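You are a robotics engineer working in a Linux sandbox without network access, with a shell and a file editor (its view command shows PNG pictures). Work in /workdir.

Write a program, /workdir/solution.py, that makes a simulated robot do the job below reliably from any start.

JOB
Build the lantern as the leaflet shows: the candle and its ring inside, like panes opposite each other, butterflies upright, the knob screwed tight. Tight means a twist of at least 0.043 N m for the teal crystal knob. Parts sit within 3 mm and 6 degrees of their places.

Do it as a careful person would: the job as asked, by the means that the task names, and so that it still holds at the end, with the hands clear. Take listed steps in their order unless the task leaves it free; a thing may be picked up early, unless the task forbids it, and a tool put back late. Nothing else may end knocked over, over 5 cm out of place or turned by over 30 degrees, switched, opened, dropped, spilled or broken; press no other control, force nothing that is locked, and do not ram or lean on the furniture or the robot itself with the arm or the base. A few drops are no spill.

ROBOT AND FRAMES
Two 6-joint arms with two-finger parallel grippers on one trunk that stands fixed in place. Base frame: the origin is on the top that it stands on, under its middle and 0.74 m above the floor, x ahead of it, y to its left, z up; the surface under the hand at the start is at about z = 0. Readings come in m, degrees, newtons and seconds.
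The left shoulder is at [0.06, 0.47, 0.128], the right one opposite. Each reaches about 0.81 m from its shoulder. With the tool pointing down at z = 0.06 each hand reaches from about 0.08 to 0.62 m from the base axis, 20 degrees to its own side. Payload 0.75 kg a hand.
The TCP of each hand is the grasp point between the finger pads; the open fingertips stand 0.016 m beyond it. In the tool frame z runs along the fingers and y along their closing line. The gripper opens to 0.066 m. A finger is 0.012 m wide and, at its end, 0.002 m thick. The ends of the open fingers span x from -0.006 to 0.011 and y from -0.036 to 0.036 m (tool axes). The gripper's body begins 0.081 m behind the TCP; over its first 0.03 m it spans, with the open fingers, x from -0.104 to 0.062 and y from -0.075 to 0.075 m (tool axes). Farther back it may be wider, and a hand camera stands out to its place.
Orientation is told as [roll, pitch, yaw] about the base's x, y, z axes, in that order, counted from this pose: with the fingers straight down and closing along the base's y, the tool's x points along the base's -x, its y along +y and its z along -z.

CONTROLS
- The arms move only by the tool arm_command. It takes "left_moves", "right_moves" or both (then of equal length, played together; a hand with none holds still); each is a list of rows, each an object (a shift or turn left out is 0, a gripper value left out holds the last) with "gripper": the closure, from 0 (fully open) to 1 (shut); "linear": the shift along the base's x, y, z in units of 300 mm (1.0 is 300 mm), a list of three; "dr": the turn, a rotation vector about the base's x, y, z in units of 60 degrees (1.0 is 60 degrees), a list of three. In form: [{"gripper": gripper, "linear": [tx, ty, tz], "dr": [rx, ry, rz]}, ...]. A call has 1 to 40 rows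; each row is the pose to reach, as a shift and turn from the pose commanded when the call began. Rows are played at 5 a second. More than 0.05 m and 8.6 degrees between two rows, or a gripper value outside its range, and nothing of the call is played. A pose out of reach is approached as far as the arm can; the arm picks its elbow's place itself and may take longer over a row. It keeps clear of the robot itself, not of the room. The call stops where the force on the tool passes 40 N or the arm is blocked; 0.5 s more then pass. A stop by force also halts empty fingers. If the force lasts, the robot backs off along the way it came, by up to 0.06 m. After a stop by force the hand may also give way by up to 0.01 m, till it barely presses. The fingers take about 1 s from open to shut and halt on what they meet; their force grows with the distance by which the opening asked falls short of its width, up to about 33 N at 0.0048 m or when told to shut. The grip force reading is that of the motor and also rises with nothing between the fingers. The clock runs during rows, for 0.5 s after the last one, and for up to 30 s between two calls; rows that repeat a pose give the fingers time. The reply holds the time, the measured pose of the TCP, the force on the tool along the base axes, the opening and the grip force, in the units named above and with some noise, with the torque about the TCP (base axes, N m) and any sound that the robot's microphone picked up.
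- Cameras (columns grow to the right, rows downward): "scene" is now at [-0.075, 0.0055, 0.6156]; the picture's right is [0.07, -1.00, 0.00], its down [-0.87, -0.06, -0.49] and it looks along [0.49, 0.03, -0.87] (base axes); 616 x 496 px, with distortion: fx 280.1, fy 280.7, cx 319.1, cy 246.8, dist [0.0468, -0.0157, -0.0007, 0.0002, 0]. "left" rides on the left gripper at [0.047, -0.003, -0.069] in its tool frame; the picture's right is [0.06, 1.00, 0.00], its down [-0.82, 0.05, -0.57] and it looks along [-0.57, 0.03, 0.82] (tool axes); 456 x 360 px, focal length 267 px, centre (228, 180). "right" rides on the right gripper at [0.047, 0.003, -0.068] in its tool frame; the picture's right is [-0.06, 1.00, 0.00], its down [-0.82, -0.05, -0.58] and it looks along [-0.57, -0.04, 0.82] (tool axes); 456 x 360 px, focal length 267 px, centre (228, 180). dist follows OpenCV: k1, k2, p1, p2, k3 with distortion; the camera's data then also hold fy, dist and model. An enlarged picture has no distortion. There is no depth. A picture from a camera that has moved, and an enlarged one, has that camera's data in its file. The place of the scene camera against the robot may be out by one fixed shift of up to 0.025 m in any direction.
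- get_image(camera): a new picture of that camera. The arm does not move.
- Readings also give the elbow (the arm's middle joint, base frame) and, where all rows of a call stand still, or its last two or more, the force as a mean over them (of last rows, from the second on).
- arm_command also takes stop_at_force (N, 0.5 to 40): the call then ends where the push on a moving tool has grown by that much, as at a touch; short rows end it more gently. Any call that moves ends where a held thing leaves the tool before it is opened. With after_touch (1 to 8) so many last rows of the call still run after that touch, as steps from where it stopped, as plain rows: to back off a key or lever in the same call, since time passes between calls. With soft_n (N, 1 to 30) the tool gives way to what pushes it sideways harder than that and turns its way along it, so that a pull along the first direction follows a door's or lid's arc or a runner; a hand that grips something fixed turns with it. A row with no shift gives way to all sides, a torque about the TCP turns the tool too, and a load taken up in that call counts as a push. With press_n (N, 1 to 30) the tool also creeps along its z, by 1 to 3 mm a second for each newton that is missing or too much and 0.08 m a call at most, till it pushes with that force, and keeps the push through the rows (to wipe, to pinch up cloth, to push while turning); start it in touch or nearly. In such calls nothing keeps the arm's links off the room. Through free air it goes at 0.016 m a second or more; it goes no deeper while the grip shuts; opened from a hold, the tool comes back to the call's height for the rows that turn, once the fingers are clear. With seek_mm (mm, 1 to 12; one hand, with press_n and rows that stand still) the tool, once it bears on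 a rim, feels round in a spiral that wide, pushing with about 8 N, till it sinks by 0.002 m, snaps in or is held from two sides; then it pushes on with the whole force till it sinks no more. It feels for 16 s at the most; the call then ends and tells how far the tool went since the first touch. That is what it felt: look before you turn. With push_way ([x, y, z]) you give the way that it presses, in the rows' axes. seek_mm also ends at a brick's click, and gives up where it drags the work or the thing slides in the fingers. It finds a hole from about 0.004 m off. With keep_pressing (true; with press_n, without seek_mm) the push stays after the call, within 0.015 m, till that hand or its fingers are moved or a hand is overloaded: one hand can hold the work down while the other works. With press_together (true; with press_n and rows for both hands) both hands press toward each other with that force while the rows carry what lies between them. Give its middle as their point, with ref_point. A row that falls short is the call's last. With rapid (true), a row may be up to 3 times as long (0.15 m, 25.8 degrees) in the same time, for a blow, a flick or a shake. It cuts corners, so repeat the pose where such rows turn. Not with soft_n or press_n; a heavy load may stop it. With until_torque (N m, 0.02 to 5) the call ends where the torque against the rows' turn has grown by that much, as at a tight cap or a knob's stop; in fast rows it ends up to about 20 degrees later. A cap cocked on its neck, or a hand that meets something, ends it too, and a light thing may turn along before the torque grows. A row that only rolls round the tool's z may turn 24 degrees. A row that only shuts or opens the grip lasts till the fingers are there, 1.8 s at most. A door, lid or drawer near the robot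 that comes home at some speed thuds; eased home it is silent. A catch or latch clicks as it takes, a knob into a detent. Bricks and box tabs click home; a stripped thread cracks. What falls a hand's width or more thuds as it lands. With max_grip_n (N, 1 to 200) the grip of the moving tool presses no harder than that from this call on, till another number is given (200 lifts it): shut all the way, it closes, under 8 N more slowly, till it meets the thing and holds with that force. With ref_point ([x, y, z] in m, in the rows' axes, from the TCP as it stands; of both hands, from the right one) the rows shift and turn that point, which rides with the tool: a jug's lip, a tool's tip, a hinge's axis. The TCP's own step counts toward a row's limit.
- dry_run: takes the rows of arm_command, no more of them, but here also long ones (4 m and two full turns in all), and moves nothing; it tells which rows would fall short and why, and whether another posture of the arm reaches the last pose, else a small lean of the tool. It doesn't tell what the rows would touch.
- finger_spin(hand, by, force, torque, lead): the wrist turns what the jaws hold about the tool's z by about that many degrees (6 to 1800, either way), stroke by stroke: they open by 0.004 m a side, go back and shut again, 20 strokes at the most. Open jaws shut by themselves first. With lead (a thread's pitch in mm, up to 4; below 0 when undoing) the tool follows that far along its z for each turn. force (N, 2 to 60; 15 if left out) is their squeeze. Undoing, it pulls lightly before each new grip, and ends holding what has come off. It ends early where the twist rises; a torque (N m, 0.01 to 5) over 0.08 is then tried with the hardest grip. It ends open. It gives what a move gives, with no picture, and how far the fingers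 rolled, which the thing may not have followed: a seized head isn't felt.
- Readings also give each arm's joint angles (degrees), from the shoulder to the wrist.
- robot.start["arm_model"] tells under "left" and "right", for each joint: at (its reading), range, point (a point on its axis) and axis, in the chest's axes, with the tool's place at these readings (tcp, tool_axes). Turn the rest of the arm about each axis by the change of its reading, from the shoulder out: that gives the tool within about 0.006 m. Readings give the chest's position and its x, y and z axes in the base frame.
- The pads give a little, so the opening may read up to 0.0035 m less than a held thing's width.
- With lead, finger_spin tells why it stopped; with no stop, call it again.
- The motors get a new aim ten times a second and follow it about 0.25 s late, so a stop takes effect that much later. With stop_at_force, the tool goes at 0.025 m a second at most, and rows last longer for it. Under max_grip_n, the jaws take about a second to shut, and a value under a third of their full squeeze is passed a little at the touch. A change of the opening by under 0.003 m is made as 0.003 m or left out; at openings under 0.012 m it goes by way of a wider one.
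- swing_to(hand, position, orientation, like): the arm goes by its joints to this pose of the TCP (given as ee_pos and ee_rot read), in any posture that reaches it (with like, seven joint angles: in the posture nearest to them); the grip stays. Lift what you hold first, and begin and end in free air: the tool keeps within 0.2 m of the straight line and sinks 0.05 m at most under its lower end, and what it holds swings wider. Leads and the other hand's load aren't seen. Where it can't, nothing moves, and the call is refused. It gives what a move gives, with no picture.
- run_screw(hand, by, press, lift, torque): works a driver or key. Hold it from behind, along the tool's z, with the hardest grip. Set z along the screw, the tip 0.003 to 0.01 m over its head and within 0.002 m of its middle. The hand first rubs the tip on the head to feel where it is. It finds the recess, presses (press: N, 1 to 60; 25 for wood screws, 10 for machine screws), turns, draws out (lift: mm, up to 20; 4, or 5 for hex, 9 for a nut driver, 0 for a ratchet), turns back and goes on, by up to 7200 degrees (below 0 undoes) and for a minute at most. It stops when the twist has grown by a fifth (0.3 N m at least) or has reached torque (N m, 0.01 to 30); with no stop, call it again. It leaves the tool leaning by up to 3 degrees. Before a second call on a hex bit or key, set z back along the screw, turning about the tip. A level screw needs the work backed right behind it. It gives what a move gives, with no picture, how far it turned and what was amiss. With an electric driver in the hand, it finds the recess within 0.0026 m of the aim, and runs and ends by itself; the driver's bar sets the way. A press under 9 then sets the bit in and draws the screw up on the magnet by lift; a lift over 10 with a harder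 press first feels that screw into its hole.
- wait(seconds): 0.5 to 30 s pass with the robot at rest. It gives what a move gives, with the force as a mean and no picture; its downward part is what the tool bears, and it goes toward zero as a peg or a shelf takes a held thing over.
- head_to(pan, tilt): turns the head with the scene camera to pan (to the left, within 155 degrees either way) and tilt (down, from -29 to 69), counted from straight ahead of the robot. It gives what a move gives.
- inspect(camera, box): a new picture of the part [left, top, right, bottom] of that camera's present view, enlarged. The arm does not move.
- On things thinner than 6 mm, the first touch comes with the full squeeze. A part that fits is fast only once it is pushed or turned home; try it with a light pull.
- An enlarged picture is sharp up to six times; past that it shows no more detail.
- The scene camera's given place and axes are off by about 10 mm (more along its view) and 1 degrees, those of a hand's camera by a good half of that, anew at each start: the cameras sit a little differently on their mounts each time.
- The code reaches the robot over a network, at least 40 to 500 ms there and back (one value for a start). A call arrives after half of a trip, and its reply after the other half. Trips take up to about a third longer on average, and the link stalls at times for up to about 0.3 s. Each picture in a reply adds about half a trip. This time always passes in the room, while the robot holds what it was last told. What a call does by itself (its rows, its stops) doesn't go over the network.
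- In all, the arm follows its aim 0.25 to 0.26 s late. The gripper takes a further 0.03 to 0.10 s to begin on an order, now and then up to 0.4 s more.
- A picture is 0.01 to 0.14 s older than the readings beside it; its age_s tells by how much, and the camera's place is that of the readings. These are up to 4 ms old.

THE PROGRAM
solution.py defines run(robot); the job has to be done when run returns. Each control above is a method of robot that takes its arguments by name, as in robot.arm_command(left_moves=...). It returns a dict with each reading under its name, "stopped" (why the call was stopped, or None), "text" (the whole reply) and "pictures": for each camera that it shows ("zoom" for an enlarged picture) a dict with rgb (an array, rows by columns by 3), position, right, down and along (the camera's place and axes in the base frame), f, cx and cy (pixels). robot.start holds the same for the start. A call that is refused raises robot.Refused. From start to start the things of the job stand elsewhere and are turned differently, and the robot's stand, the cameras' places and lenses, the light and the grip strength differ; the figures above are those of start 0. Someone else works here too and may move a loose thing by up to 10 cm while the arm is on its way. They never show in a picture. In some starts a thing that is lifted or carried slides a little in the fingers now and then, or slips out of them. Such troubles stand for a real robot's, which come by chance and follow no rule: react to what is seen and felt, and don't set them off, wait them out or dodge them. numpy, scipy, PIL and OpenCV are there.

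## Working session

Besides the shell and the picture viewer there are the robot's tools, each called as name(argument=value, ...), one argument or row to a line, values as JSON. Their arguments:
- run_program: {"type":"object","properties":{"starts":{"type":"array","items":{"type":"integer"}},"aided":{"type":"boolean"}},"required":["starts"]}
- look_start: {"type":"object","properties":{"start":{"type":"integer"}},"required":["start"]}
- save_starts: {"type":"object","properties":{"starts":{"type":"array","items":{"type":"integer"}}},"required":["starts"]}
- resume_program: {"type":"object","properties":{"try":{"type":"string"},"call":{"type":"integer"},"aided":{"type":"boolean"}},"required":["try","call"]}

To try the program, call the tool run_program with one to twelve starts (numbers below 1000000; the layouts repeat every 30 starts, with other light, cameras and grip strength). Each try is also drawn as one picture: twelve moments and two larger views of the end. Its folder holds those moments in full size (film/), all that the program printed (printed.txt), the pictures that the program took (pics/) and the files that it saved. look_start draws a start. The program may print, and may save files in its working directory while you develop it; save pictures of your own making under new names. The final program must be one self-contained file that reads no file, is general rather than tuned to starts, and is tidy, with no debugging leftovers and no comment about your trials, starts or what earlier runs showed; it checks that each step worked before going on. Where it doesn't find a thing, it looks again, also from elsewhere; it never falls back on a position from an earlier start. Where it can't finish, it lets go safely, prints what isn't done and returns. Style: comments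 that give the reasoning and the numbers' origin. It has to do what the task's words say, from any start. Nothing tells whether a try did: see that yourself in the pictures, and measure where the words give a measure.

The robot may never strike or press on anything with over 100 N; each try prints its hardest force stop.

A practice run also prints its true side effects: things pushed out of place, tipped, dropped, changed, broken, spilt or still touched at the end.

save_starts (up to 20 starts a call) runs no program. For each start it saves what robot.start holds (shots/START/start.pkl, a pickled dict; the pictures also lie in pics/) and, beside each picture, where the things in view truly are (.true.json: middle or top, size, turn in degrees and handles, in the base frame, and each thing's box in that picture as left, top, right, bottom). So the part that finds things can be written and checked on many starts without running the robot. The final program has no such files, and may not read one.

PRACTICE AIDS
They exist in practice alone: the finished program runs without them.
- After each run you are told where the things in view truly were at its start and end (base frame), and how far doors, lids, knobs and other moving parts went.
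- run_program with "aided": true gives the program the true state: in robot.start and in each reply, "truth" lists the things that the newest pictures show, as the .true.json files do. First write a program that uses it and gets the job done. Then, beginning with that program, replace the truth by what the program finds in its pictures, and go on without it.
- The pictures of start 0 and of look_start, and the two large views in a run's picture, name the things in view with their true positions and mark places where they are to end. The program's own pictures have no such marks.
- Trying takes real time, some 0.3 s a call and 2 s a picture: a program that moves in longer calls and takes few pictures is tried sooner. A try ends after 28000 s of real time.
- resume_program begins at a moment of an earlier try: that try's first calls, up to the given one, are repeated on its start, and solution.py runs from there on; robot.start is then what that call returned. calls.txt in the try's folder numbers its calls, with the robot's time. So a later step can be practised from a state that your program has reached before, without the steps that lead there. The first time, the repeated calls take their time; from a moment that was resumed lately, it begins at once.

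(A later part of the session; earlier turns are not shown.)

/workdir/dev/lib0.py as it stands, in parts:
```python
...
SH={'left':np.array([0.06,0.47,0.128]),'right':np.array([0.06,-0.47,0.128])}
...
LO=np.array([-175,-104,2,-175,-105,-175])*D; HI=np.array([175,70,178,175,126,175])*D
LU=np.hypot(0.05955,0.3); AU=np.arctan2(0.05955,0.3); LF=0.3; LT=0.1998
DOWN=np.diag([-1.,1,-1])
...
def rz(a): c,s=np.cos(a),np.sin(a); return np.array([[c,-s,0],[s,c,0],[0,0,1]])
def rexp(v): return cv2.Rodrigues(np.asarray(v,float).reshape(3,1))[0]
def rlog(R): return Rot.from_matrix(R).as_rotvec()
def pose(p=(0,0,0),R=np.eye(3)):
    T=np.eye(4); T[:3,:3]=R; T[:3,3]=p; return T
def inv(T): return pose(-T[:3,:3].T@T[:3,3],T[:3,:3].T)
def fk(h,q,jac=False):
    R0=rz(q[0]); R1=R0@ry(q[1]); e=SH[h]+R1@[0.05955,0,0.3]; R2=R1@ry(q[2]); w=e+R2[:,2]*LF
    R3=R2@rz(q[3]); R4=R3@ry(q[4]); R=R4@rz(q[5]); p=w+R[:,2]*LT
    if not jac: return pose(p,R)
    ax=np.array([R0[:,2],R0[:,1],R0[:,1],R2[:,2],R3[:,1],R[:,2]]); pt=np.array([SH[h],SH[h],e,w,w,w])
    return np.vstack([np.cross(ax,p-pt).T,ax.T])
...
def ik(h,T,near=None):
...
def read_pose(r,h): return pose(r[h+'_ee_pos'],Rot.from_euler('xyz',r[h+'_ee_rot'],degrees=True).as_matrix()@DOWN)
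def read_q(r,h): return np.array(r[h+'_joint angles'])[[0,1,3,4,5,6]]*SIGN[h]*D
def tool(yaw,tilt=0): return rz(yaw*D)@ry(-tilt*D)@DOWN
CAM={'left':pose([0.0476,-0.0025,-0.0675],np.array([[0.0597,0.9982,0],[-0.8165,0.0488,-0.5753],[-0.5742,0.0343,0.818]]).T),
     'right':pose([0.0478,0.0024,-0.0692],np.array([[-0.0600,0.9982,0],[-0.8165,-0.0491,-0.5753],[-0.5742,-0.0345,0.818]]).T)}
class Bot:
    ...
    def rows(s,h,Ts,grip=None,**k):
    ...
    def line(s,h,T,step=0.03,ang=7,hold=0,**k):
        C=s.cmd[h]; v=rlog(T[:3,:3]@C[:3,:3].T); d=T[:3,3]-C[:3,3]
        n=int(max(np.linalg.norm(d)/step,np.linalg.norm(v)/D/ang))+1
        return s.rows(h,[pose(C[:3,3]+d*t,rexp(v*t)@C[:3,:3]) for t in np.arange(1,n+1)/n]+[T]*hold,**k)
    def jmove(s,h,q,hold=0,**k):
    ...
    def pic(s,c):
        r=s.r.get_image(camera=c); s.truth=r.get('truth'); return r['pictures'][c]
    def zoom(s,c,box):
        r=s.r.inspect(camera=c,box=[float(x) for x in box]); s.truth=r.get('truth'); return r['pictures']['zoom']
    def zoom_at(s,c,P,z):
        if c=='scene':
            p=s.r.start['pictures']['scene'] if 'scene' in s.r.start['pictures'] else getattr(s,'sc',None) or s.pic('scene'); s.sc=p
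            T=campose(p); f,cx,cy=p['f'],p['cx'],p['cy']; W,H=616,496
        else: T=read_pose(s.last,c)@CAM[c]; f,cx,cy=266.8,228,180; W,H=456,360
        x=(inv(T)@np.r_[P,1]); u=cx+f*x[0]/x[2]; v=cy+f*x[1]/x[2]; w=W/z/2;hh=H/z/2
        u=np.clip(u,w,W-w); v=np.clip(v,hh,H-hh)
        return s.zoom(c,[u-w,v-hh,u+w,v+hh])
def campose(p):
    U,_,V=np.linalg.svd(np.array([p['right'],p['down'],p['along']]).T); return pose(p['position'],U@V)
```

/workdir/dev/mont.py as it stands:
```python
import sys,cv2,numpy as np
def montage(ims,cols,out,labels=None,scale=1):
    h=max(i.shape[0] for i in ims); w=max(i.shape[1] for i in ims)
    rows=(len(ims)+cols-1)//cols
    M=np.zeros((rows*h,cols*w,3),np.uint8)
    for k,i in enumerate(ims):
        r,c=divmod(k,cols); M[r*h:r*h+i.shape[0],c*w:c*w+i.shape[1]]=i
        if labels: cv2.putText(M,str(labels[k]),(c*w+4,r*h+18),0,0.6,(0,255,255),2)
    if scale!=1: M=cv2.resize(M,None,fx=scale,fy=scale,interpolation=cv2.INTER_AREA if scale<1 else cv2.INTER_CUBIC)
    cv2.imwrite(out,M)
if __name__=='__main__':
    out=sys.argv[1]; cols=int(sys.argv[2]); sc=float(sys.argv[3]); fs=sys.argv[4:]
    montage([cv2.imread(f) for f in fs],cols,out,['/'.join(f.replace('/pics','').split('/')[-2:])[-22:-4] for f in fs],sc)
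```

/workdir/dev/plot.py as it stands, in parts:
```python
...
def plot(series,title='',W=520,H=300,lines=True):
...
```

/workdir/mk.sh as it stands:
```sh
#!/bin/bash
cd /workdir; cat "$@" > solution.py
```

```bash
cd /workdir && cat > /tmp/a.py <<'E'
import sys; sys.path.insert(0,'dev')
from lib0 import *; from plot import *; from mont import *
L=pickle.load(open('runs/007_start2/log.pkl','rb')); h='right'
q=ik(h,L[1][0][h]); T=L[1][0][h]; L=L[1:]
c=np.array([ik(h,a[h])-q for a,r in L])/D; m=np.array([ik(h,read_pose(r,h))-q for a,r in L])/D
n=np.arange(len(L));ims=[]
for j in range(6):
    ims.append(plot([(n,m[:,j]),(n,c[:,j])],f'read, cmd {j}',W=800,H=260))
for j in range(3):
    ims.append(plot([(n[144:],[r[h+'_ee_pos'][j]*1e3 for a,r in L[144:]]),(n[144:],[a[h][j,3]*1e3 for a,r in L[144:]])],f'xyz {j}',W=800,H=260))
montage(ims,2,'view/m1.png')
E
python3 /tmp/a.py
```

```text
(no output)
```

View /workdir/view/m1.png

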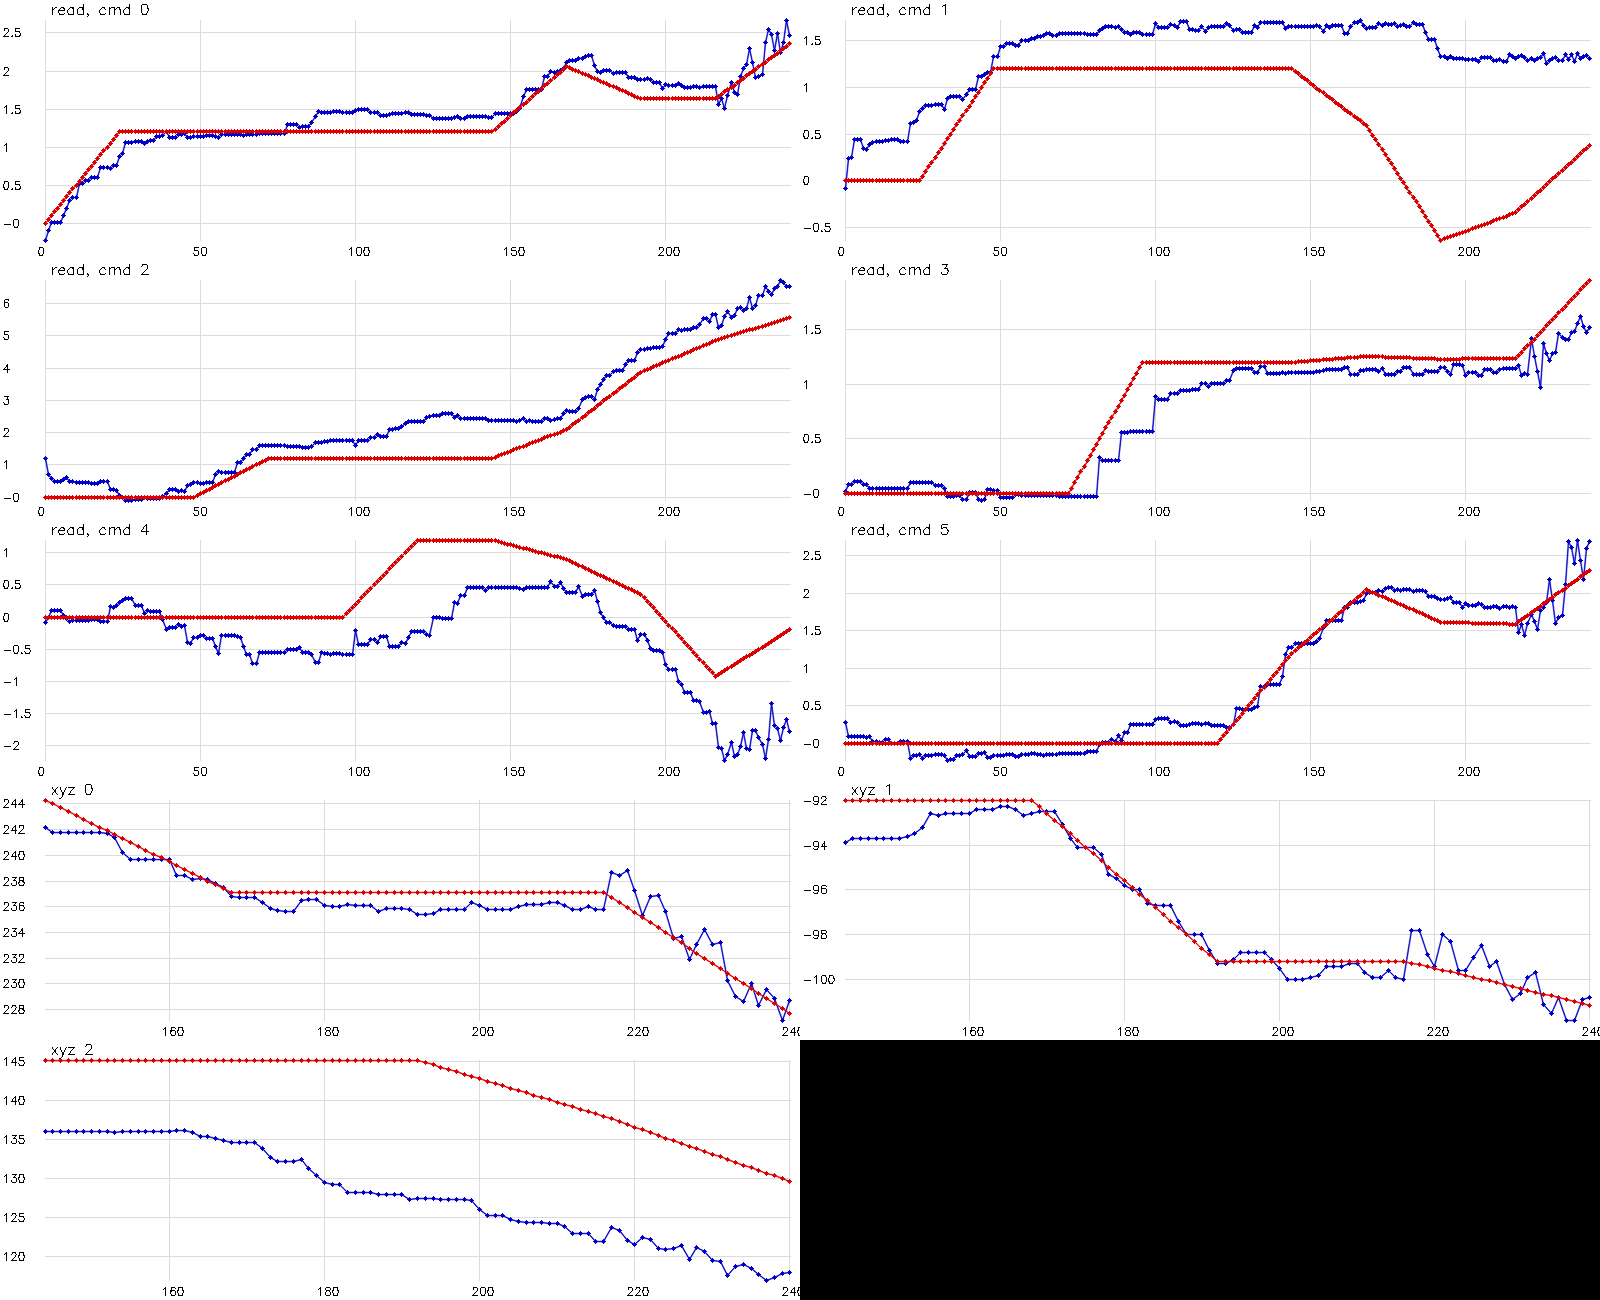

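```bash
cd /workdir && cat >> dev/lib0.py <<'E'
def view_pose(h,P,yaw,tilt,dist,up=12):
    # tool pose that puts P at dist from the camera, up degrees above the picture's centre
    R=tool(yaw,tilt); Rc=R@CAM[h][:3,:3]; d=Rc@[0,-np.sin(up*D),np.cos(up*D)]
    return pose(np.array(P)-d*dist-R@CAM[h][:3,3],R)
def ok(h,T,near=None):
    q=ik(h,T,near)
    return q is not None and np.all(q>LO+3*D) and np.all(q<HI-3*D) and q[2]>38*D
E
cat > exp/e3.py <<'E'
def run(robot):
    b=Bot(robot); rng=np.random.default_rng(0); data=[]
    B=np.array([0.323,-0.035,0.028])
    home={'left':pose([0.25,0.3,0.25],DOWN),'right':pose([0.25,-0.35,0.25],DOWN)}
    for h in SH: b.line(h,home[h])
    for h in SH:
        n=0; Ts=[]
        while len(Ts)<30:
            rad=-62 if h=='left' else 58
            T=view_pose(h,B,rad+rng.uniform(-165,165),rng.uniform(-50,25),rng.uniform(0.2,0.32))
            if ok(h,T) and T[2,3]>0.17 and T[0,3]<0.36: Ts.append(T)
        Ts.sort(key=lambda T:ik(h,T)[5])
        for T in Ts:
            r=b.jmove(h,ik(h,T)); data.append((h,r,b.zoom_at(h,B,1.6)))
        T=view_pose(h,B,rad,15,0.25); q=ik(h,T); b.jmove(h,q)
        for j in range(6):
            for sg in (1,-1):
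                qq=q.copy(); qq[j]+=sg*(4 if j==1 else 3)*D
                r=b.rows(h,[fk(h,qq)]*3+[fk(h,(q+qq)/2),T]); data.append((h,r,b.zoom_at(h,B,1.8)))
        b.line(h,pose(b.cmd[h][:3,3]+[0,0,0.05],b.cmd[h][:3,:3]))
        b.jmove(h,ik(h,home[h]))
    pickle.dump(data,open('data.pkl','wb'))
E
./mk.sh dev/lib0.py exp/e3.py
```

```text
(no output)
```

run_program(
  starts=[22],
)

```text
start 22: the program ran to its end; ended at 165 s after 179 calls; force stops 0; side effects: none; picture: runs/008_start22/film.png
truly, at the start (base frame, m): lantern base middle [0.323, -0.035, 0.021], turned -90.0 degrees; cream votive candle middle [0.231, 0.196, 0.045], turned -7.0 degrees; gold candle ring middle [0.217, 0.022, 0.014], turned 137.0 degrees; lantern post middle [0.301, 0.09, 0.082], turned -90.0 degrees; butterfly pane middle [0.299, -0.19, 0.066], turned -90.0 degrees; lantern post middle [0.349, 0.09, 0.082], turned -90.0 degrees; teal pane middle [0.395, -0.19, 0.066], turned -90.0 degrees; lantern post middle [0.397, 0.09, 0.082], turned -90.0 degrees; butterfly pane middle [0.347, -0.19, 0.066], turned -90.0 degrees; lantern post middle [0.445, 0.09, 0.082], turned -90.0 degrees; teal pane middle [0.443, -0.19, 0.066], turned -90.0 degrees; lantern roof middle [0.42, 0.203, 0.033], turned -90.0 degrees; teal crystal knob middle [0.306, -0.286, 0.022], turned -107.0 degrees; post rack middle [0.373, 0.09, 0.019], turned -90.0 degrees; green project board middle [0.323, -0.035, 0.004], turned -90.0 degrees; pane rack middle [0.373, -0.19, 0.02], turned -90.0 degrees
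truly, at the end (base frame, m): lantern base middle [0.323, -0.035, 0.021], turned -90.0 degrees; cream votive candle middle [0.231, 0.196, 0.045], turned -7.0 degrees; gold candle ring middle [0.217, 0.022, 0.014], turned 137.0 degrees; lantern post middle [0.301, 0.09, 0.082], turned -90.0 degrees; butterfly pane middle [0.299, -0.19, 0.066], turned -90.0 degrees; lantern post middle [0.349, 0.09, 0.082], turned -90.0 degrees; teal pane middle [0.395, -0.19, 0.066], turned -90.0 degrees; lantern post middle [0.397, 0.09, 0.082], turned -90.0 degrees; butterfly pane middle [0.347, -0.19, 0.066], turned -90.0 degrees; lantern post middle [0.445, 0.09, 0.082], turned -90.0 degrees; teal pane middle [0.443, -0.19, 0.066], turned -90.0 degrees; lantern roof middle [0.42, 0.203, 0.033], turned -90.0 degrees; teal crystal knob middle [0.306, -0.286, 0.022], turned -107.0 degrees; pane rack middle [0.373, -0.19, 0.02], turned -90.0 degrees; post rack middle [0.373, 0.09, 0.019], turned -90.0 degrees; green project board middle [0.323, -0.035, 0.004], turned -90.0 degrees
```

```bash
cd /workdir; f=(runs/008_start22/pics/*zoom.png); python3 dev/mont.py view/m1.png 4 1 ${f[0]} ${f[8]} ${f[16]} ${f[31]} ${f[44]} ${f[52]} ${f[64]} ${f[80]}; cat ${f[0]%png}json
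```

```text
{"position": [0.3227, 0.0033, 0.3277], "right": [-0.9732, -0.2295, 0.013], "down": [-0.2262, 0.9662, 0.1237], "along": [-0.0409, 0.1174, -0.9923], "f": 426.9, "cx": 220.8, "cy": 288.0, "age_s": 0.086}
```

View /workdir/view/m1.png

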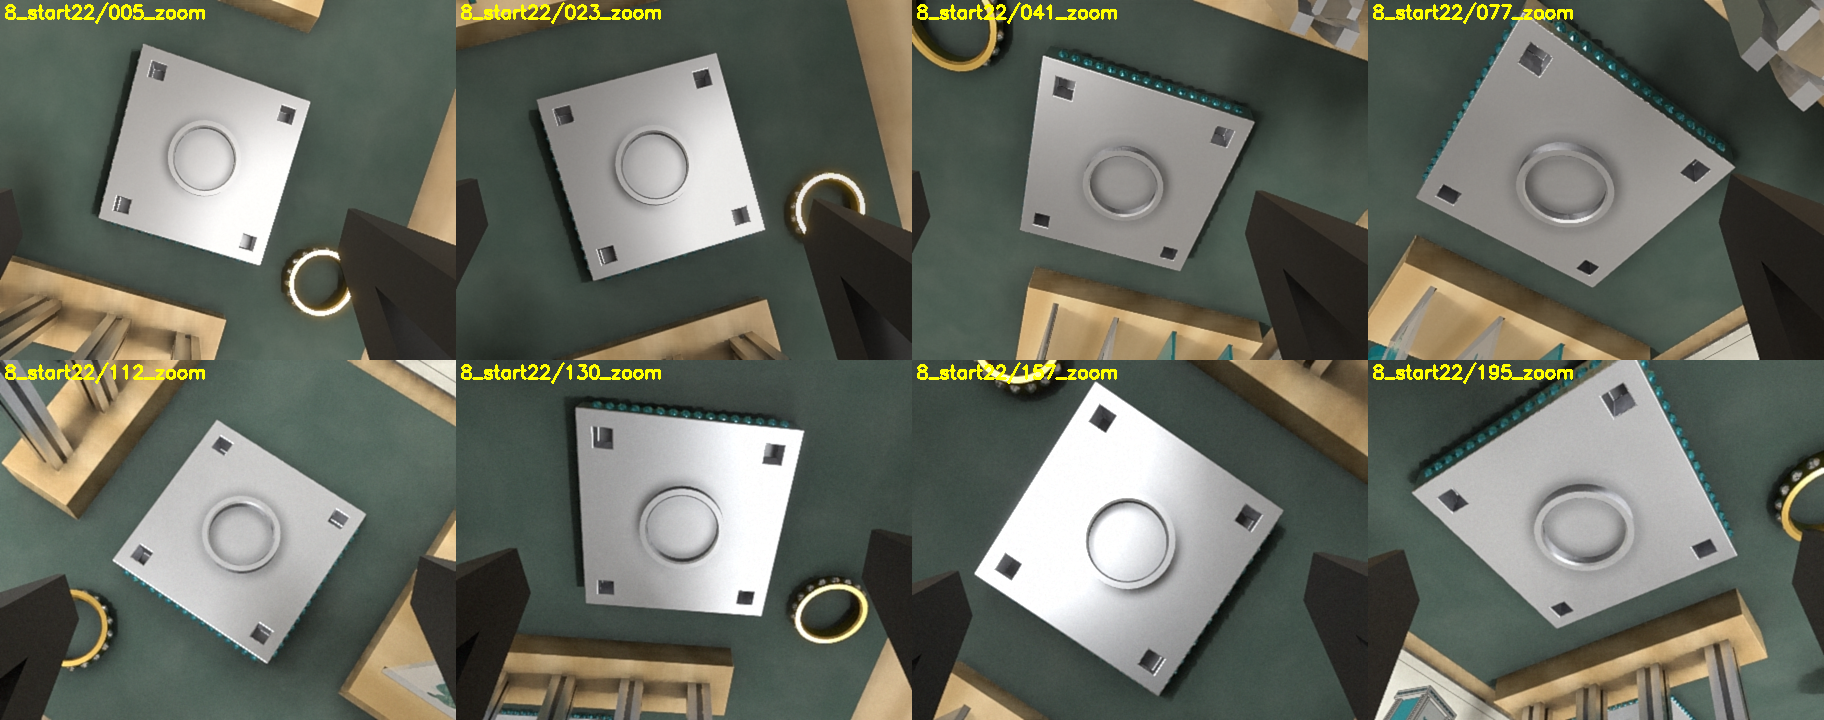

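```bash
cd /workdir && cat > dev/basefit0.py <<'E'
from lib0 import *
from scipy.ndimage import map_coordinates, gaussian_filter
from scipy.optimize import least_squares
def proj(p,T,X):
    x=X@T[:3,:3].T+T[:3,3]; return np.c_[p['cx']+p['f']*x[:,0]/x[:,2],p['cy']+p['f']*x[:,1]/x[:,2]]-0.5
def square(c,a,n,z=0,m=0.8):
    P=[];Tn=[]
    for k in range(4):
        R=rz(k*np.pi/2)
        for t in np.linspace(-m,m,n): P.append(R@[a,a*t,0]+[c[0],c[1],z]); Tn.append(R@[0,1,0])
    return np.array(P),np.array(Tn)
def fitbase(p,T0):
    rgb=p['rgb'].astype(float); g=gaussian_filter(rgb.min(2),0.8)
    P,Tn=square((0,0),0.055,25,m=0.95)
    # coarse: 2D search
    best=None
    for yaw in np.arange(-6,7,2):
      for sc in (0.94,0.97,1,1.03,1.06):
        T=T0@pose(R=rz(yaw*D)); T[:3,3]*=sc
        a=proj(p,T,P*0.95);b=proj(p,T,P*1.05)
        sh=np.stack(np.meshgrid(np.arange(-60,61,3),np.arange(-60,61,3)),-1).reshape(-1,1,2)
        f=lambda u: g[np.clip((u+sh)[...,1].astype(int),0,g.shape[0]-1),np.clip((u+sh)[...,0].astype(int),0,g.shape[1]-1)]
        s=np.clip(f(a)-f(b),-50,50).mean(1); k=s.argmax()
        if best is None or s[k]>best[0]: best=(s[k],T,sh[k,0])
    _,T,sh=best; uv=proj(p,T,P)+sh
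    mk=lambda x:T@pose(x[:3],rexp(x[3:]))
    T=mk(least_squares(lambda x:(proj(p,mk(x),P)-uv).ravel(),np.zeros(6)).x)
    for w in (8,4,2):
        u=proj(p,T,P); t=proj(p,T,P*1.001)-u; e=proj(p,T,P+Tn*1e-4)-u; n=np.c_[-e[:,1],e[:,0]]; n/=np.linalg.norm(n,axis=1)[:,None]; n*=np.sign((n*t).sum(1))[:,None]
        s=np.arange(-w,w+.01,0.1); pts=u[:,None]+n[:,None]*s[None,:,None]
        pr=map_coordinates(g,[pts[...,1],pts[...,0]],order=3,mode='nearest'); d=-np.gradient(pr,axis=1); k=d.argmax(1); good=d.max(1)>1
        m=u+n*s[k][:,None]
        o=least_squares(lambda x:((proj(p,mk(x),P)-m)*n).sum(1)[good],np.zeros(6),loss='cauchy',f_scale=0.3); T=mk(o.x)
    return T,np.median(np.abs(o.fun)),good.mean()
E
cat > /tmp/a.py <<'E'
import sys; sys.path.insert(0,'dev')
from basefit0 import *
data=pickle.load(open(sys.argv[1]+'/data.pkl','rb'))
B=pose([0.323,-0.035,0.028]); out=[]
for h,r,p in data:
    T,e,g=fitbase(p,inv(campose(p))@B); C=B@inv(T); C0=campose(p)
    out.append((h,r,C0,C,e,g))
    if len(out)%6==0: print(h,np.round((C[:3,3]-C0[:3,3])*1e3,1),np.round(rlog(C[:3,:3]@C0[:3,:3].T)/D,2),'%.2f %.2f'%(e,g),np.round(read_q(r,h)/D), np.round((inv(read_pose(r,h))@C0)[:3,3]*1e3,1))
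pickle.dump(out,open(sys.argv[1]+'/cal.pkl','wb'))
E
python3 /tmp/a.py runs/008_start22
cat > /tmp/b.py <<'E'
import sys; sys.path.insert(0,'dev')
from basefit0 import *
out=pickle.load(open(sys.argv[1]+'/cal.pkl','rb'))
B=pose([0.323,-0.035,0.028])
def grav(q):
    # unit gravity torques: upper arm, forearm, hand
    T=fk('right',q);J=fk('right',q,True); com=-T[:3,2]*0.11
    th=-(J[2]+np.cross(J[3:].T,com)[:,2])
    s1=np.sin(q[1]+AU)*LU; s2=np.sin(q[1]+q[2])*LF
    return th*0.9+np.array([0,s1*(0.8*.7+0.75)+s2*.4,s2*.4,0,0,0])
for h in SH:
    d=[o for o in out if o[0]==h and o[4]<0.25 and o[5]>0.7]
    Q=[ik(h,o[2]@inv(CAM[h]),read_q(o[1],h)) for o in d]; G=[grav(q) for q in Q]
    def res(x,use):
        x=x*use; R=[]
        for o,q,g in zip(d,Q,G):
            C=pose(x[18:21],rexp(x[21:24]))@fk(h,q+x[:6]+x[6:12]*g+x[24:30]*(q-np.mean(Q,0)))@CAM[h]@pose(x[12:15],rexp(x[15:18]))
            E=inv(B)@C@inv(o[3])@B
            R.append(np.r_[E[:3,3]*1e3,rlog(E[:3,:3])/D*3])
        return np.array(R)
    for name,ii in [('off+cam',[0,2]),('off+sag+cam',[0,1,2]),('+base',[0,1,2,3]),('+gain',[0,1,2,3,4])]:
        use=np.zeros((5,6)); use[ii]=1; use=use.ravel()
        o=least_squares(lambda x:np.r_[res(x,use).ravel(),x*3],np.zeros(30),loss='soft_l1'); R=res(o.x,use); R[:,3:]/=3
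        print(h,len(d),name,'rms',R.std(0)); 
        if name in('off+sag+cam','+gain'): print(np.round(o.x.reshape(5,6)*np.array([[1/D]*6,[1/D]*6,[1e3]*3+[1/D]*3,[1e3]*3+[1/D]*3,[100]*6]),2))
    print(np.round(R[-12:],2))
E
python3 /tmp/b.py runs/008_start22
```

```text
left [ -0.5   1.1 -14.4] [0.56 4.37 2.28] 0.10 1.00 [ -46.   12.   82.  -32.   63. -122.] [ 47.4  -2.3 -68.2]
left [13.9 -1.1 -9.1] [-0.    2.08  4.26] 0.08 1.00 [-66.  15.  78.   2.  74. -14.] [ 47.6  -2.8 -67.1]
left [  7.9  -4.5 -12.3] [-0.1   2.01  4.  ] 0.09 1.00 [-57.  26.  55.  -4.  95.  32.] [ 47.9  -2.4 -67.8]
left [ 10.1   0.8 -15.1] [-1.49  2.26  4.37] 0.10 1.00 [-79.  36.  49.  34.  91. 100.] [ 47.7  -2.5 -67. ]
left [ -1.5   3.8 -13.4] [0.3  2.74 4.14] 0.11 0.92 [-64.  40.  41.   6.  88. 159.] [ 47.7  -2.4 -67.6]
left [12.5 -3.4 -8.5] [-0.23  2.29  4.25] 0.10 1.00 [-63.  13.  84.  -1.  68.   0.] [ 47.9  -2.6 -67.1]
left [12.4 -3.1 -9. ] [-0.17  2.31  4.29] 0.10 1.00 [-63.  13.  84.  -1.  68.  -0.] [ 47.8  -2.4 -67.2]
right [  1.1   5.8 -21.8] [-1.43  0.04  4.29] 0.09 1.00 [ 82.  22.  77. -39.  83. -88.] [ 48.    2.7 -68.7]
right [  2.    9.8 -24.1] [ 1.17 -1.    3.99] 0.10 1.00 [ 58.  25.  52.  -1. 108. -21.] [ 47.7   2.5 -69.4]
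right [  6.   -0.3 -21.7] [ 1.31 -0.6   3.79] 0.09 1.00 [ 61.  33.  44.   6. 107.  61.] [ 47.2   2.9 -69.1]
right [  8.7  -4.3 -19.7] [0.32 0.24 3.97] 0.08 1.00 [ 73.  35.  41.  -8. 105.  96.] [ 48.1   2.5 -69. ]
right [ -5.8  -0.5 -19.3] [ 1.1  -1.92  3.44] 0.18 1.00 [ 54.  14.  83.   9.  64. 154.] [ 48.4   3.1 -68.8]
right [  7.4  12.8 -16.6] [ 0.26 -2.12  3.63] 0.08 0.97 [ 59.   2. 100.   0.  63.   1.] [ 47.9   2.5 -68.8]
right [  7.4  12.8 -16.8] [ 0.24 -2.19  3.97] 0.09 0.99 [ 59.   2. 100.   0.  63.   1.] [ 47.9   2.6 -68.9]
left 42 off+cam rms [0.5591 0.5576 1.1463 0.1901 0.1805 0.1   ]
left 42 off+sag+cam rms [0.5247 0.5376 0.9292 0.2137 0.1773 0.1023]
[[ 1.    0.84 -1.45 -1.45  1.88 -1.66]
 [-0.   -0.7   1.35 -1.53  2.43 -0.  ]
 [ 6.39 -1.65 15.84 -0.59  1.1  -1.22]
 [ 0.    0.    0.    0.    0.    0.  ]
 [ 0.    0.    0.    0.    0.    0.  ]]
left 42 +base rms [0.4271 0.5549 0.7097 0.1716 0.165  0.0914]
left 42 +gain rms [0.3306 0.4009 0.3102 0.1816 0.1675 0.0811]
[[ 0.47  0.39  2.07 -1.17  1.38 -1.74]
 [-0.   -0.99 -3.66 -0.43 -4.53 -0.  ]
 [ 5.85  1.13 10.61 -0.47  1.19 -1.27]
 [ 5.57 -5.56 -1.18 -0.42  0.27  0.3 ]
 [-1.61 -2.26 -3.21 -0.69 -2.29 -0.05]]
[[ 0.2  -0.16 -0.1  -0.02 -0.01  0.05]
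 [ 0.26 -0.31 -0.04 -0.01  0.1   0.04]
 [ 0.28 -0.17 -0.16 -0.02  0.01  0.04]
 [ 0.1  -0.06 -0.33  0.02  0.11  0.04]
 [ 0.34 -0.62  0.72 -0.06  0.05  0.04]
 [-0.02  0.06 -0.7   0.02  0.07  0.06]
 [ 0.19 -0.31  0.09 -0.04  0.06  0.02]
 [ 0.31 -0.15  0.13  0.04  0.03  0.04]
 [ 0.03 -0.26  0.04 -0.02  0.03  0.04]
 [ 0.14 -0.08 -0.04  0.03  0.11  0.06]
 [ 0.55 -0.24  0.07 -0.01  0.02  0.18]
 [ 0.13 -0.41 -0.03 -0.03  0.04  0.03]]
right 42 off+cam rms [0.4393 0.4526 0.9831 0.2407 0.3266 0.1161]
right 42 off+sag+cam rms [0.4441 0.3851 0.7941 0.2676 0.2997 0.1197]
[[ 0.39 -0.8   2.85 -0.16 -1.71 -1.76]
 [-0.    0.24 -5.02  3.51  4.17 -0.  ]
 [-0.37 -3.51 22.27  0.18  0.63 -1.73]
 [ 0.    0.    0.    0.    0.    0.  ]
 [ 0.    0.    0.    0.    0.    0.  ]]
right 42 +base rms [0.4611 0.3594 0.7388 0.1979 0.2846 0.1004]
right 42 +gain rms [0.4244 0.3754 0.4    0.1993 0.2846 0.0998]
[[ -0.1    0.03   1.89  -0.06  -1.88  -2.09]
 [  0.    -2.04  -2.32  -0.95 -10.48  -0.  ]
 [ -1.14   0.04  15.52   0.17   0.82  -1.98]
 [ -3.66   1.14 -12.7   -0.87   0.36  -0.19]
 [ -1.25  -0.37  -2.41   0.33  -1.98   0.01]]
[[ 0.24  0.02 -0.43  0.02 -0.07  0.02]
 [-0.01  0.19 -0.28  0.   -0.06  0.06]
 [ 0.51  0.45  0.43  0.09 -0.11  0.02]
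 [ 0.24  0.29 -0.51 -0.1  -0.04  0.02]
 [ 0.38  0.67  0.43  0.02 -0.09  0.02]
 [ 0.19  0.29 -0.38 -0.06 -0.09  0.01]
 [ 0.49  0.05 -0.04 -0.04 -0.13  0.05]
 [ 0.25  0.06  0.04 -0.05 -0.03  0.01]
 [ 0.08  0.1  -0.09 -0.04 -0.07 -0.  ]
 [-0.38 -0.61 -0.47 -0.18  0.01  0.03]
 [ 0.33  0.2   0.02 -0.02 -0.07  0.04]
 [ 0.44 -0.06 -0.3   0.    0.01 -0.32]]
```

```bash
cd /workdir && cat > /tmp/b.py <<'E'
import sys; sys.path.insert(0,'dev')
from basefit0 import *
out=pickle.load(open(sys.argv[1]+'/cal.pkl','rb'))
B=pose([0.323,-0.035,0.028])
def grav(q):
    T=fk('right',q);J=fk('right',q,True); com=-T[:3,2]*0.11
    th=-(J[2]+np.cross(J[3:].T,com)[:,2])
    s1=np.sin(q[1]+AU)*LU; s2=np.sin(q[1]+q[2])*LF
    return th*0.9+np.array([0,s1*(0.8*.7+0.75)+s2*.4,s2*.4,0,0,0])
X=np.array([[1,1,0],[1,-1,0],[-1,-1,0],[-1,1,0]])*0.055
p0=dict(f=430,cx=0.5,cy=0.5)
for h in SH:
    d=[o for o in out if o[0]==h and o[4]<0.25 and o[5]>0.7]
    def meanq(o):
        a=ik(h,o[2]@inv(CAM[h]),read_q(o[1],h)); b=ik(h,read_pose(o[1],h),a); return a,b,read_q(o[1],h)
    for src in (0,1,2):
      Q=[meanq(o)[src] for o in d]; G=[grav(q) for q in Q]
      U=[proj(p0,inv(o[3])@B,X) for o in d]
      def res(x,use):
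        x=x*use; R=[]
        for u,q,g in zip(U,Q,G):
            C=pose(x[18:21],rexp(x[21:24]))@fk(h,q+x[:6]+x[6:12]*g+x[24:30]*(q-np.mean(Q,0)))@CAM[h]@pose(x[12:15],rexp(x[15:18]))
            R.append((proj(p0,inv(C)@B,X*(1+x[30])+[0,0,x[32]])*(1+x[31])-u).ravel())
        return np.array(R)
      for name,ii in [('off+cam',[0,2,5]),('off+sag+cam',[0,1,2,5]),('+base',[0,1,2,3,5]),('+gain',[0,1,2,4,5])]:
        use=np.zeros((6,6)); use[ii]=1; use=use.ravel()
        o=least_squares(lambda x:np.r_[res(x,use).ravel(),x*10],np.zeros(36),loss='soft_l1'); R=res(o.x,use)
        print(h,src,len(d),name,'rms',R.std())
        if src==1 and name in('off+sag+cam','+gain'): print(np.round(o.x.reshape(6,6)*np.array([[1/D]*6,[1/D]*6,[1e3]*3+[1/D]*3,[1e3]*3+[1/D]*3,[100]*6,[100,100,1000,0,0,0]]),2))
E
python3 /tmp/b.py runs/008_start22
```

```text
left 0 42 off+cam rms 0.6230620115182597
left 0 42 off+sag+cam rms 0.5864784338647464
left 0 42 +base rms 0.5489661553541618
left 0 42 +gain rms 0.5487031061237835
left 1 42 off+cam rms 0.4580033579263347
left 1 42 off+sag+cam rms 0.39630078097852145
[[ 0.88  0.4  -1.05 -1.26  1.77 -1.71]
 [-0.   -0.43  1.38  1.88  0.77  0.  ]
 [ 6.68 -0.11  6.69 -0.61  1.1  -1.31]
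 [-0.   -0.    0.    0.   -0.    0.  ]
 [-0.    0.    0.    0.    0.   -0.  ]
 [ 4.76 -0.35 -1.92  0.    0.    0.  ]]
left 1 42 +base rms 0.3097860642873598
left 1 42 +gain rms 0.3691686737275004
[[ 0.88 -0.31 -0.68 -1.26  1.88 -1.72]
 [-0.    0.56  0.24  4.5   0.5  -0.  ]
 [ 6.63  0.57  5.38 -0.61  1.12 -1.3 ]
 [ 0.    0.    0.    0.    0.    0.  ]
 [ 0.18 -0.32  0.56  0.61  0.33  0.01]
 [ 5.3  -0.42 -1.29  0.    0.    0.  ]]
left 2 42 off+cam rms 0.7024731844067897
left 2 42 off+sag+cam rms 0.6698218404299259
left 2 42 +base rms 0.6024578462364393
left 2 42 +gain rms 0.6324317785145163
right 0 42 off+cam rms 0.9142028752263582
right 0 42 off+sag+cam rms 0.8120553627443466
right 0 42 +base rms 0.7383778692840374
right 0 42 +gain rms 0.7652898772921926
right 1 42 off+cam rms 0.5692652672966992
right 1 42 off+sag+cam rms 0.40171252162458104
[[ 0.38 -0.58  1.13 -0.06 -1.72 -1.8 ]
 [-0.    0.4  -0.87 -0.21 -3.05 -0.  ]
 [-0.78 -0.55 11.65  0.16  0.73 -1.67]
 [-0.    0.    0.    0.   -0.    0.  ]
 [-0.    0.    0.    0.    0.    0.  ]
 [ 3.78  0.03 -0.1   0.    0.    0.  ]]
right 1 42 +base rms 0.2952645044093198
right 1 42 +gain rms 0.36799436958055626
[[ 0.36  0.09  0.8  -0.04 -1.75 -1.81]
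 [ 0.   -0.7   0.13  0.04 -2.55 -0.  ]
 [-0.72 -0.93 11.94  0.12  0.71 -1.68]
 [ 0.    0.   -0.   -0.    0.   -0.  ]
 [ 0.16  0.77 -0.25  0.09 -0.09  0.  ]
 [ 3.68  0.09  0.16  0.    0.    0.  ]]
right 2 42 off+cam rms 0.7991169911957008
right 2 42 off+sag+cam rms 0.6331093014976698
right 2 42 +base rms 0.5766506250915995
right 2 42 +gain rms 0.5968631052352041
```

```bash
cd /workdir
cat > dev/cal0.py <<'E'
from scipy.ndimage import map_coordinates, gaussian_filter
from scipy.optimize import least_squares
def grav(q):
    T=fk('right',q);J=fk('right',q,True); com=-T[:3,2]*0.11
    th=-(J[2]+np.cross(J[3:].T,com)[:,2])
    s1=np.sin(q[1]+AU)*LU; s2=np.sin(q[1]+q[2])*LF
    return th*0.9+np.array([0,s1*1.31+s2*.4,s2*.4,0,0,0])
PRI=np.r_[[1.5*D]*6,[2*D]*6,[.007]*3,[.7*D]*3,[.003]*3,[.4*D]*3]
def true_tool(h,q,x):
    return pose(SH[h]+x[18:21],rexp(x[21:24]))@pose(-SH[h])@fk(h,q+x[:6]+x[6:12]*grav(q))
def true_cam(h,q,x): return true_tool(h,q,x)@CAM[h]@pose(x[12:15],rexp(x[15:18]))
X4=np.array([[1,1,0],[1,-1,0],[-1,-1,0],[-1,1,0]])*0.057
HOME={'left':pose([0.25,0.3,0.25],tool(-30)),'right':pose([0.25,-0.33,0.25],tool(30))}
class CBot(Bot):
    def __init__(s,robot):
        super().__init__(robot); s.x={h:np.zeros(24) for h in SH}; s.views=[]
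    def q(s,h): return ik(h,read_pose(s.last,h),read_q(s.last,h))
    def now(s,h): return true_tool(h,s.q(h),s.x[h])
    def toread(s,h,T):
        A=T.copy()
        for i in range(3): A=A@inv(true_tool(h,ik(h,A),s.x[h]))@T
        return A
    def see(s,h,P,z,tag=''):
        if h=='scene':
            p=s.zoom_at(h,P,z); p['T']=campose(p)
        else:
            T=true_cam(h,s.q(h),s.x[h]); x=inv(T)@np.r_[P,1]; w=228/z;hh=180/z
            u=np.clip(228+266.8*x[0]/x[2],w,456-w); v=np.clip(180+266.8*x[1]/x[2],hh,360-hh)
            p=s.zoom(h,[u-w,v-hh,u+w,v+hh]) if z>1 else s.pic(h); p['T']=T
        p['tag']=tag; p['tools']={k:s.now(k) for k in SH}; p['h']=h; p['truth']=s.truth; s.views.append(p); return p
    def calibrate(s,h,B,n=10):
        rng=np.random.default_rng(1); Ts=[]; rad=-62 if h=='left' else 58; obs=[]
        for y in np.linspace(-150,150,n):
            for k in range(500):
                T=view_pose(h,B[:3,3],rad+y,rng.uniform(-50,25),rng.uniform(0.2,0.3))
                if ok(h,T) and T[2,3]>0.185 and T[0,3]<B[0,3]+0.04: Ts.append(T); break
        for T in Ts:
            s.jmove(h,ik(h,T)); p=s.zoom_at(h,B[:3,3],1.6)
            M,e,g=fitbase(p,inv(campose(p))@B)
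            if e<0.25 and g>0.7: obs.append((s.q(h),p,proj(p,M,X4)))
        o=least_squares(lambda x:np.r_[np.concatenate([(proj(p,inv(true_cam(h,q,x*PRI))@B,X4)-u).ravel() for q,p,u in obs])/0.35,x],np.zeros(24))
        s.x[h]=o.x*PRI; print('cal',h,len(obs),o.fun[:-24].std(),np.round(o.x,1))
    def err(s,h,T):
        N=s.now(h); return np.r_[T[:3,3]-N[:3,3],rlog(T[:3,:3]@N[:3,:3].T)]
    def nudge(s,h,e,**k):
        C=s.cmd[h]; return s.line(h,pose(C[:3,3]+e[:3],rexp(e[3:])@C[:3,:3]),**k)
    def far(s,h,T,**k): return s.jmove(h,ik(h,s.toread(h,T)),**k)
    def go(s,h,T,n=4,tol=0.0008,step=0.02,v=False,**k):
        for i in range(n):
            e=s.err(h,T)
            if np.linalg.norm(e[:3])<tol and np.linalg.norm(e[3:])<0.5*D: break
            s.nudge(h,e*(1 if i<2 else 0.7),step=step,**k)
            if v: print('   ',fe(s.err(h,T)))
        return s.err(h,T)
    def grip(s,h,w,**k): return s.rows(h,[s.cmd[h]],grip=float(np.clip(1-w/0.066,0,1)),**k)
    def save(s): pickle.dump(dict(x=s.x,views=s.views,log=s.log),open('state.pkl','wb'))
    def thing(s,name,near=None):
        t=[t for t in s.truth if name in t['name']]
        if not t: return None
        return t[0] if near is None else min(t,key=lambda t:np.linalg.norm(np.array(t['centre'][:2])-near[:2]))
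def fe(e): return '%5.1f %5.1f %5.1f | %5.2f %5.2f %5.2f'%(*(e[:3]*1e3),*(e[3:]/D))
def up(T,z): return pose(T[:3,3]+[0,0,z],T[:3,:3])
E
sed -i 's/0.055,25/0.057,25/' dev/basefit0.py; (cat dev/lib0.py; grep -v "^from lib0" dev/basefit0.py; cat dev/cal0.py) > dev/lib1.py
cat > exp/e4.py <<'E'
def run(robot):
    b=CBot(robot)
    B=pose([0.323,-0.035,0.028])
    for h in SH: b.line(h,HOME[h])
    for h in SH:
        b.calibrate(h,B); b.line(h,up(b.cmd[h],0.03)); b.far(h,HOME[h])
        b.see(h,[0,0,0],1,'fingers'); b.grip(h,0.02); b.see(h,[0,0,0],1,'fingers'); print(b.last[h+'_opening']); b.grip(h,0.066)
    def shot(h,P,yaw,tilt,dist,z,tag,upa=15):
        T=view_pose(h,P,yaw,tilt,dist,upa)
        if not ok(h,T) or T[2,3]<0.165: print('skip',tag,T[:3,3]); return
        b.far(h,T); b.see(h,P,z,tag)
    h='left'
    P=[0.301,0.09,0.138]
    shot(h,P,-90,-20,0.14,6,'posttop'); shot(h,P,-90,20,0.17,6,'posttop'); shot(h,P,0,25,0.17,6,'posttop');
    b.see(h,[0.301,0.09,0.03],5,'postfoot')
    shot(h,P,-45,45,0.21,6,'posttop')
    P=[0.42,0.203,0.03]
    shot(h,P,-30,-20,0.24,2,'roof'); shot(h,P,0,25,0.3,2.3,'roof'); b.see(h,[0.42,0.203,0.048],6,'cap'); b.see(h,[0.377,0.16,0.02],6,'roofhole')
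    b.far(h,HOME[h]); h='right'
    P=[0.299,-0.19,0.07]
    shot(h,P,0,25,0.25,1.8,'pane');  b.see(h,[0.299,-0.229,0.118],6,'panecorner'); b.see(h,[0.299,-0.229,0.032],6,'paneslot')
    shot(h,[0.37,-0.19,0.1],90,-15,0.22,1,'panes')
    P=[0.306,-0.286,0.022]
    shot(h,P,40,-20,0.24,6,'knob')
    P=[0.28,-0.078,0.028]
    shot(h,P,60,0,0.26,6,'hole'); b.see(h,[0.323,-0.035,0.03],5,'cup')
    rng=np.random.default_rng(0)
    for k in range(3):
        T=pose([0.25+rng.uniform(-.02,.02),-0.07+rng.uniform(-.02,.02),0.2],tool(20+30*k,30))
        b.far(h,up(T,0.03)); print('far',fe(b.err(h,up(T,0.03))))
        b.go(h,T,n=6,tol=0.0003,v=True); print('descend')
        for i in range(8):
            T=up(T,-0.002); e=b.err(h,T); e[[0,1,3,4,5]]*=0.6; b.nudge(h,e); print('   ',fe(b.err(h,T)))
    b.far(h,HOME[h])
    b.save()
E
./mk.sh dev/lib1.py exp/e4.py; grep -h "pane \[" /tmp/tab.txt | awk '{print $1,$(NF-1),$NF}' | sort | uniq -c
```

```text
     80 butterfly -90.0 2
     80 teal -90.0 2
```

run_program(
  starts=[22],
  aided=true,
)

```text
start 22: the program ran to its end; ended at 137 s after 123 calls; force stops 0; side effects: none; picture: runs/009_start22/film.png
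truly, at the start (base frame, m): lantern base middle [0.323, -0.035, 0.021], turned -90.0 degrees; cream votive candle middle [0.231, 0.196, 0.045], turned -7.0 degrees; gold candle ring middle [0.217, 0.022, 0.014], turned 137.0 degrees; lantern post middle [0.301, 0.09, 0.082], turned -90.0 degrees; butterfly pane middle [0.299, -0.19, 0.066], turned -90.0 degrees; lantern post middle [0.349, 0.09, 0.082], turned -90.0 degrees; teal pane middle [0.395, -0.19, 0.066], turned -90.0 degrees; lantern post middle [0.397, 0.09, 0.082], turned -90.0 degrees; butterfly pane middle [0.347, -0.19, 0.066], turned -90.0 degrees; lantern post middle [0.445, 0.09, 0.082], turned -90.0 degrees; teal pane middle [0.443, -0.19, 0.066], turned -90.0 degrees; lantern roof middle [0.42, 0.203, 0.033], turned -90.0 degrees; teal crystal knob middle [0.306, -0.286, 0.022], turned -107.0 degrees; post rack middle [0.373, 0.09, 0.019], turned -90.0 degrees; green project board middle [0.323, -0.035, 0.004], turned -90.0 degrees; pane rack middle [0.373, -0.19, 0.02], turned -90.0 degrees
truly, at the end (base frame, m): lantern base middle [0.323, -0.035, 0.021], turned -90.0 degrees; cream votive candle middle [0.231, 0.196, 0.045], turned -7.0 degrees; gold candle ring middle [0.217, 0.022, 0.014], turned 137.0 degrees; lantern post middle [0.301, 0.09, 0.082], turned -90.0 degrees; butterfly pane middle [0.299, -0.19, 0.066], turned -90.0 degrees; lantern post middle [0.349, 0.09, 0.082], turned -90.0 degrees; teal pane middle [0.395, -0.19, 0.066], turned -90.0 degrees; lantern post middle [0.397, 0.09, 0.082], turned -90.0 degrees; butterfly pane middle [0.347, -0.19, 0.066], turned -90.0 degrees; lantern post middle [0.445, 0.09, 0.082], turned -90.0 degrees; teal pane middle [0.443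, -0.19, 0.066], turned -90.0 degrees; lantern roof middle [0.42, 0.203, 0.033], turned -90.0 degrees; teal crystal knob middle [0.306, -0.286, 0.022], turned -107.0 degrees; pane rack middle [0.373, -0.19, 0.02], turned -90.0 degrees; post rack middle [0.373, 0.09, 0.019], turned -90.0 degrees; green project board middle [0.323, -0.035, 0.004], turned -90.0 degrees
cal left 8 0.5429666600989899 [ 0.4 -0.1  0.  -0.7  1.2 -1.9  0.   0.  -0.3  0.4  0.1  0.   0.9  0.2  1.  -0.6  0.9 -0.5  1.  -0.4 -0.4 -1.   1.2  0.1]
0.0201
cal right 10 0.7757158786418668 [-0.   0.1 -0.2 -0.  -1.1 -2.2 -0.  -0.1  0.6 -0.6  1.   0.   0.1 -0.2  2.   0.4 -0.  -1.3 -1.7 -0.4  0.8 -0.6  0.2 -0. ]
0.0201
skip roof [0.4372 0.1903 0.1902]
far   1.3  -2.1  11.0 |  1.51 -0.60 -0.06
      2.3   0.8  -2.0 | -0.09  0.10 -0.31
     -0.0   1.8  -1.6 | -0.51  0.28 -0.11
     -0.0   1.7  -1.6 | -0.51  0.28 -0.11
     -0.7   1.6  -5.0 | -0.51  0.29  0.19
     -0.4   0.7  -3.4 | -0.43  0.00  0.19
     -0.3   0.1  -1.1 | -0.12 -0.12  0.24
descend
     -1.0  -1.4  -3.1 | -0.37  0.12 -0.06
     -0.7  -1.0  -0.9 | -0.29  0.14 -0.21
     -0.7  -0.7  -0.6 | -0.10  0.09 -0.21
      0.0   0.1   0.3 | -0.04 -0.11 -0.12
      0.0   0.6   0.2 | -0.04 -0.12 -0.12
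     -0.4   0.4  -0.1 | -0.16 -0.06  0.53
      0.2   0.2   0.4 |  0.28  0.27  0.22
      1.2  -0.9   0.1 | -0.11  0.05 -0.23
far   2.2  -2.8   7.3 |  1.08 -0.50 -0.16
      1.0   1.7   1.5 |  0.12 -0.22 -0.21
     -0.3   2.4   0.8 |  0.05 -0.15 -0.11
     -0.7   1.4  -0.0 | -0.23 -0.01 -0.16
     -0.3   1.4  -0.3 | -0.12  0.23  0.37
      1.1  -0.4  -2.1 | -0.36 -0.01 -0.11
      0.7  -0.3  -2.2 | -0.43  0.05  0.08
descend
     -0.2  -0.9  -4.8 | -0.59  0.33 -0.07
     -0.1   0.1  -2.7 | -0.47  0.45 -0.08
      0.2   0.1  -2.4 | -0.56 -0.07 -0.11
     -1.2  -0.3   0.9 | -0.11  0.10 -0.07
     -0.7  -0.8  -1.1 | -0.12  0.10 -0.08
     -0.6  -0.1  -0.1 |  0.15  0.09 -0.08
     -0.2   0.4   0.8 | -0.16 -0.25  0.47
      0.1   0.6  -0.1 | -0.10 -0.18  0.32
far   3.7   2.9   0.7 | -0.06 -0.71 -0.17
     -1.4  -1.3  -5.9 | -0.21 -0.10 -0.08
     -1.5  -0.3   0.4 | -0.17  0.08  0.02
     -0.2  -0.6   1.1 | -0.13  0.25 -0.18
      0.2  -0.1   2.1 |  0.04  0.12 -0.13
      0.3   0.1   2.5 |  0.11  0.00  0.12
      0.7   0.6   3.0 |  0.27 -0.21  0.12
descend
      1.1   1.0   1.2 |  0.44 -0.35  0.07
     -0.3   1.2  -0.8 |  0.27 -0.21  0.03
     -1.1   0.1  -3.7 | -0.08  0.06  0.12
     -1.7  -1.0  -4.4 | -0.54  0.26  0.17
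     -1.5  -0.4   0.4 | -0.32  0.31  0.02
     -0.8  -0.5  -0.7 | -0.14  0.18 -0.22
      1.1   0.4   2.1 |  0.05  0.13 -0.22
      0.9   0.1  -0.0 | -0.07  0.07  0.03
```

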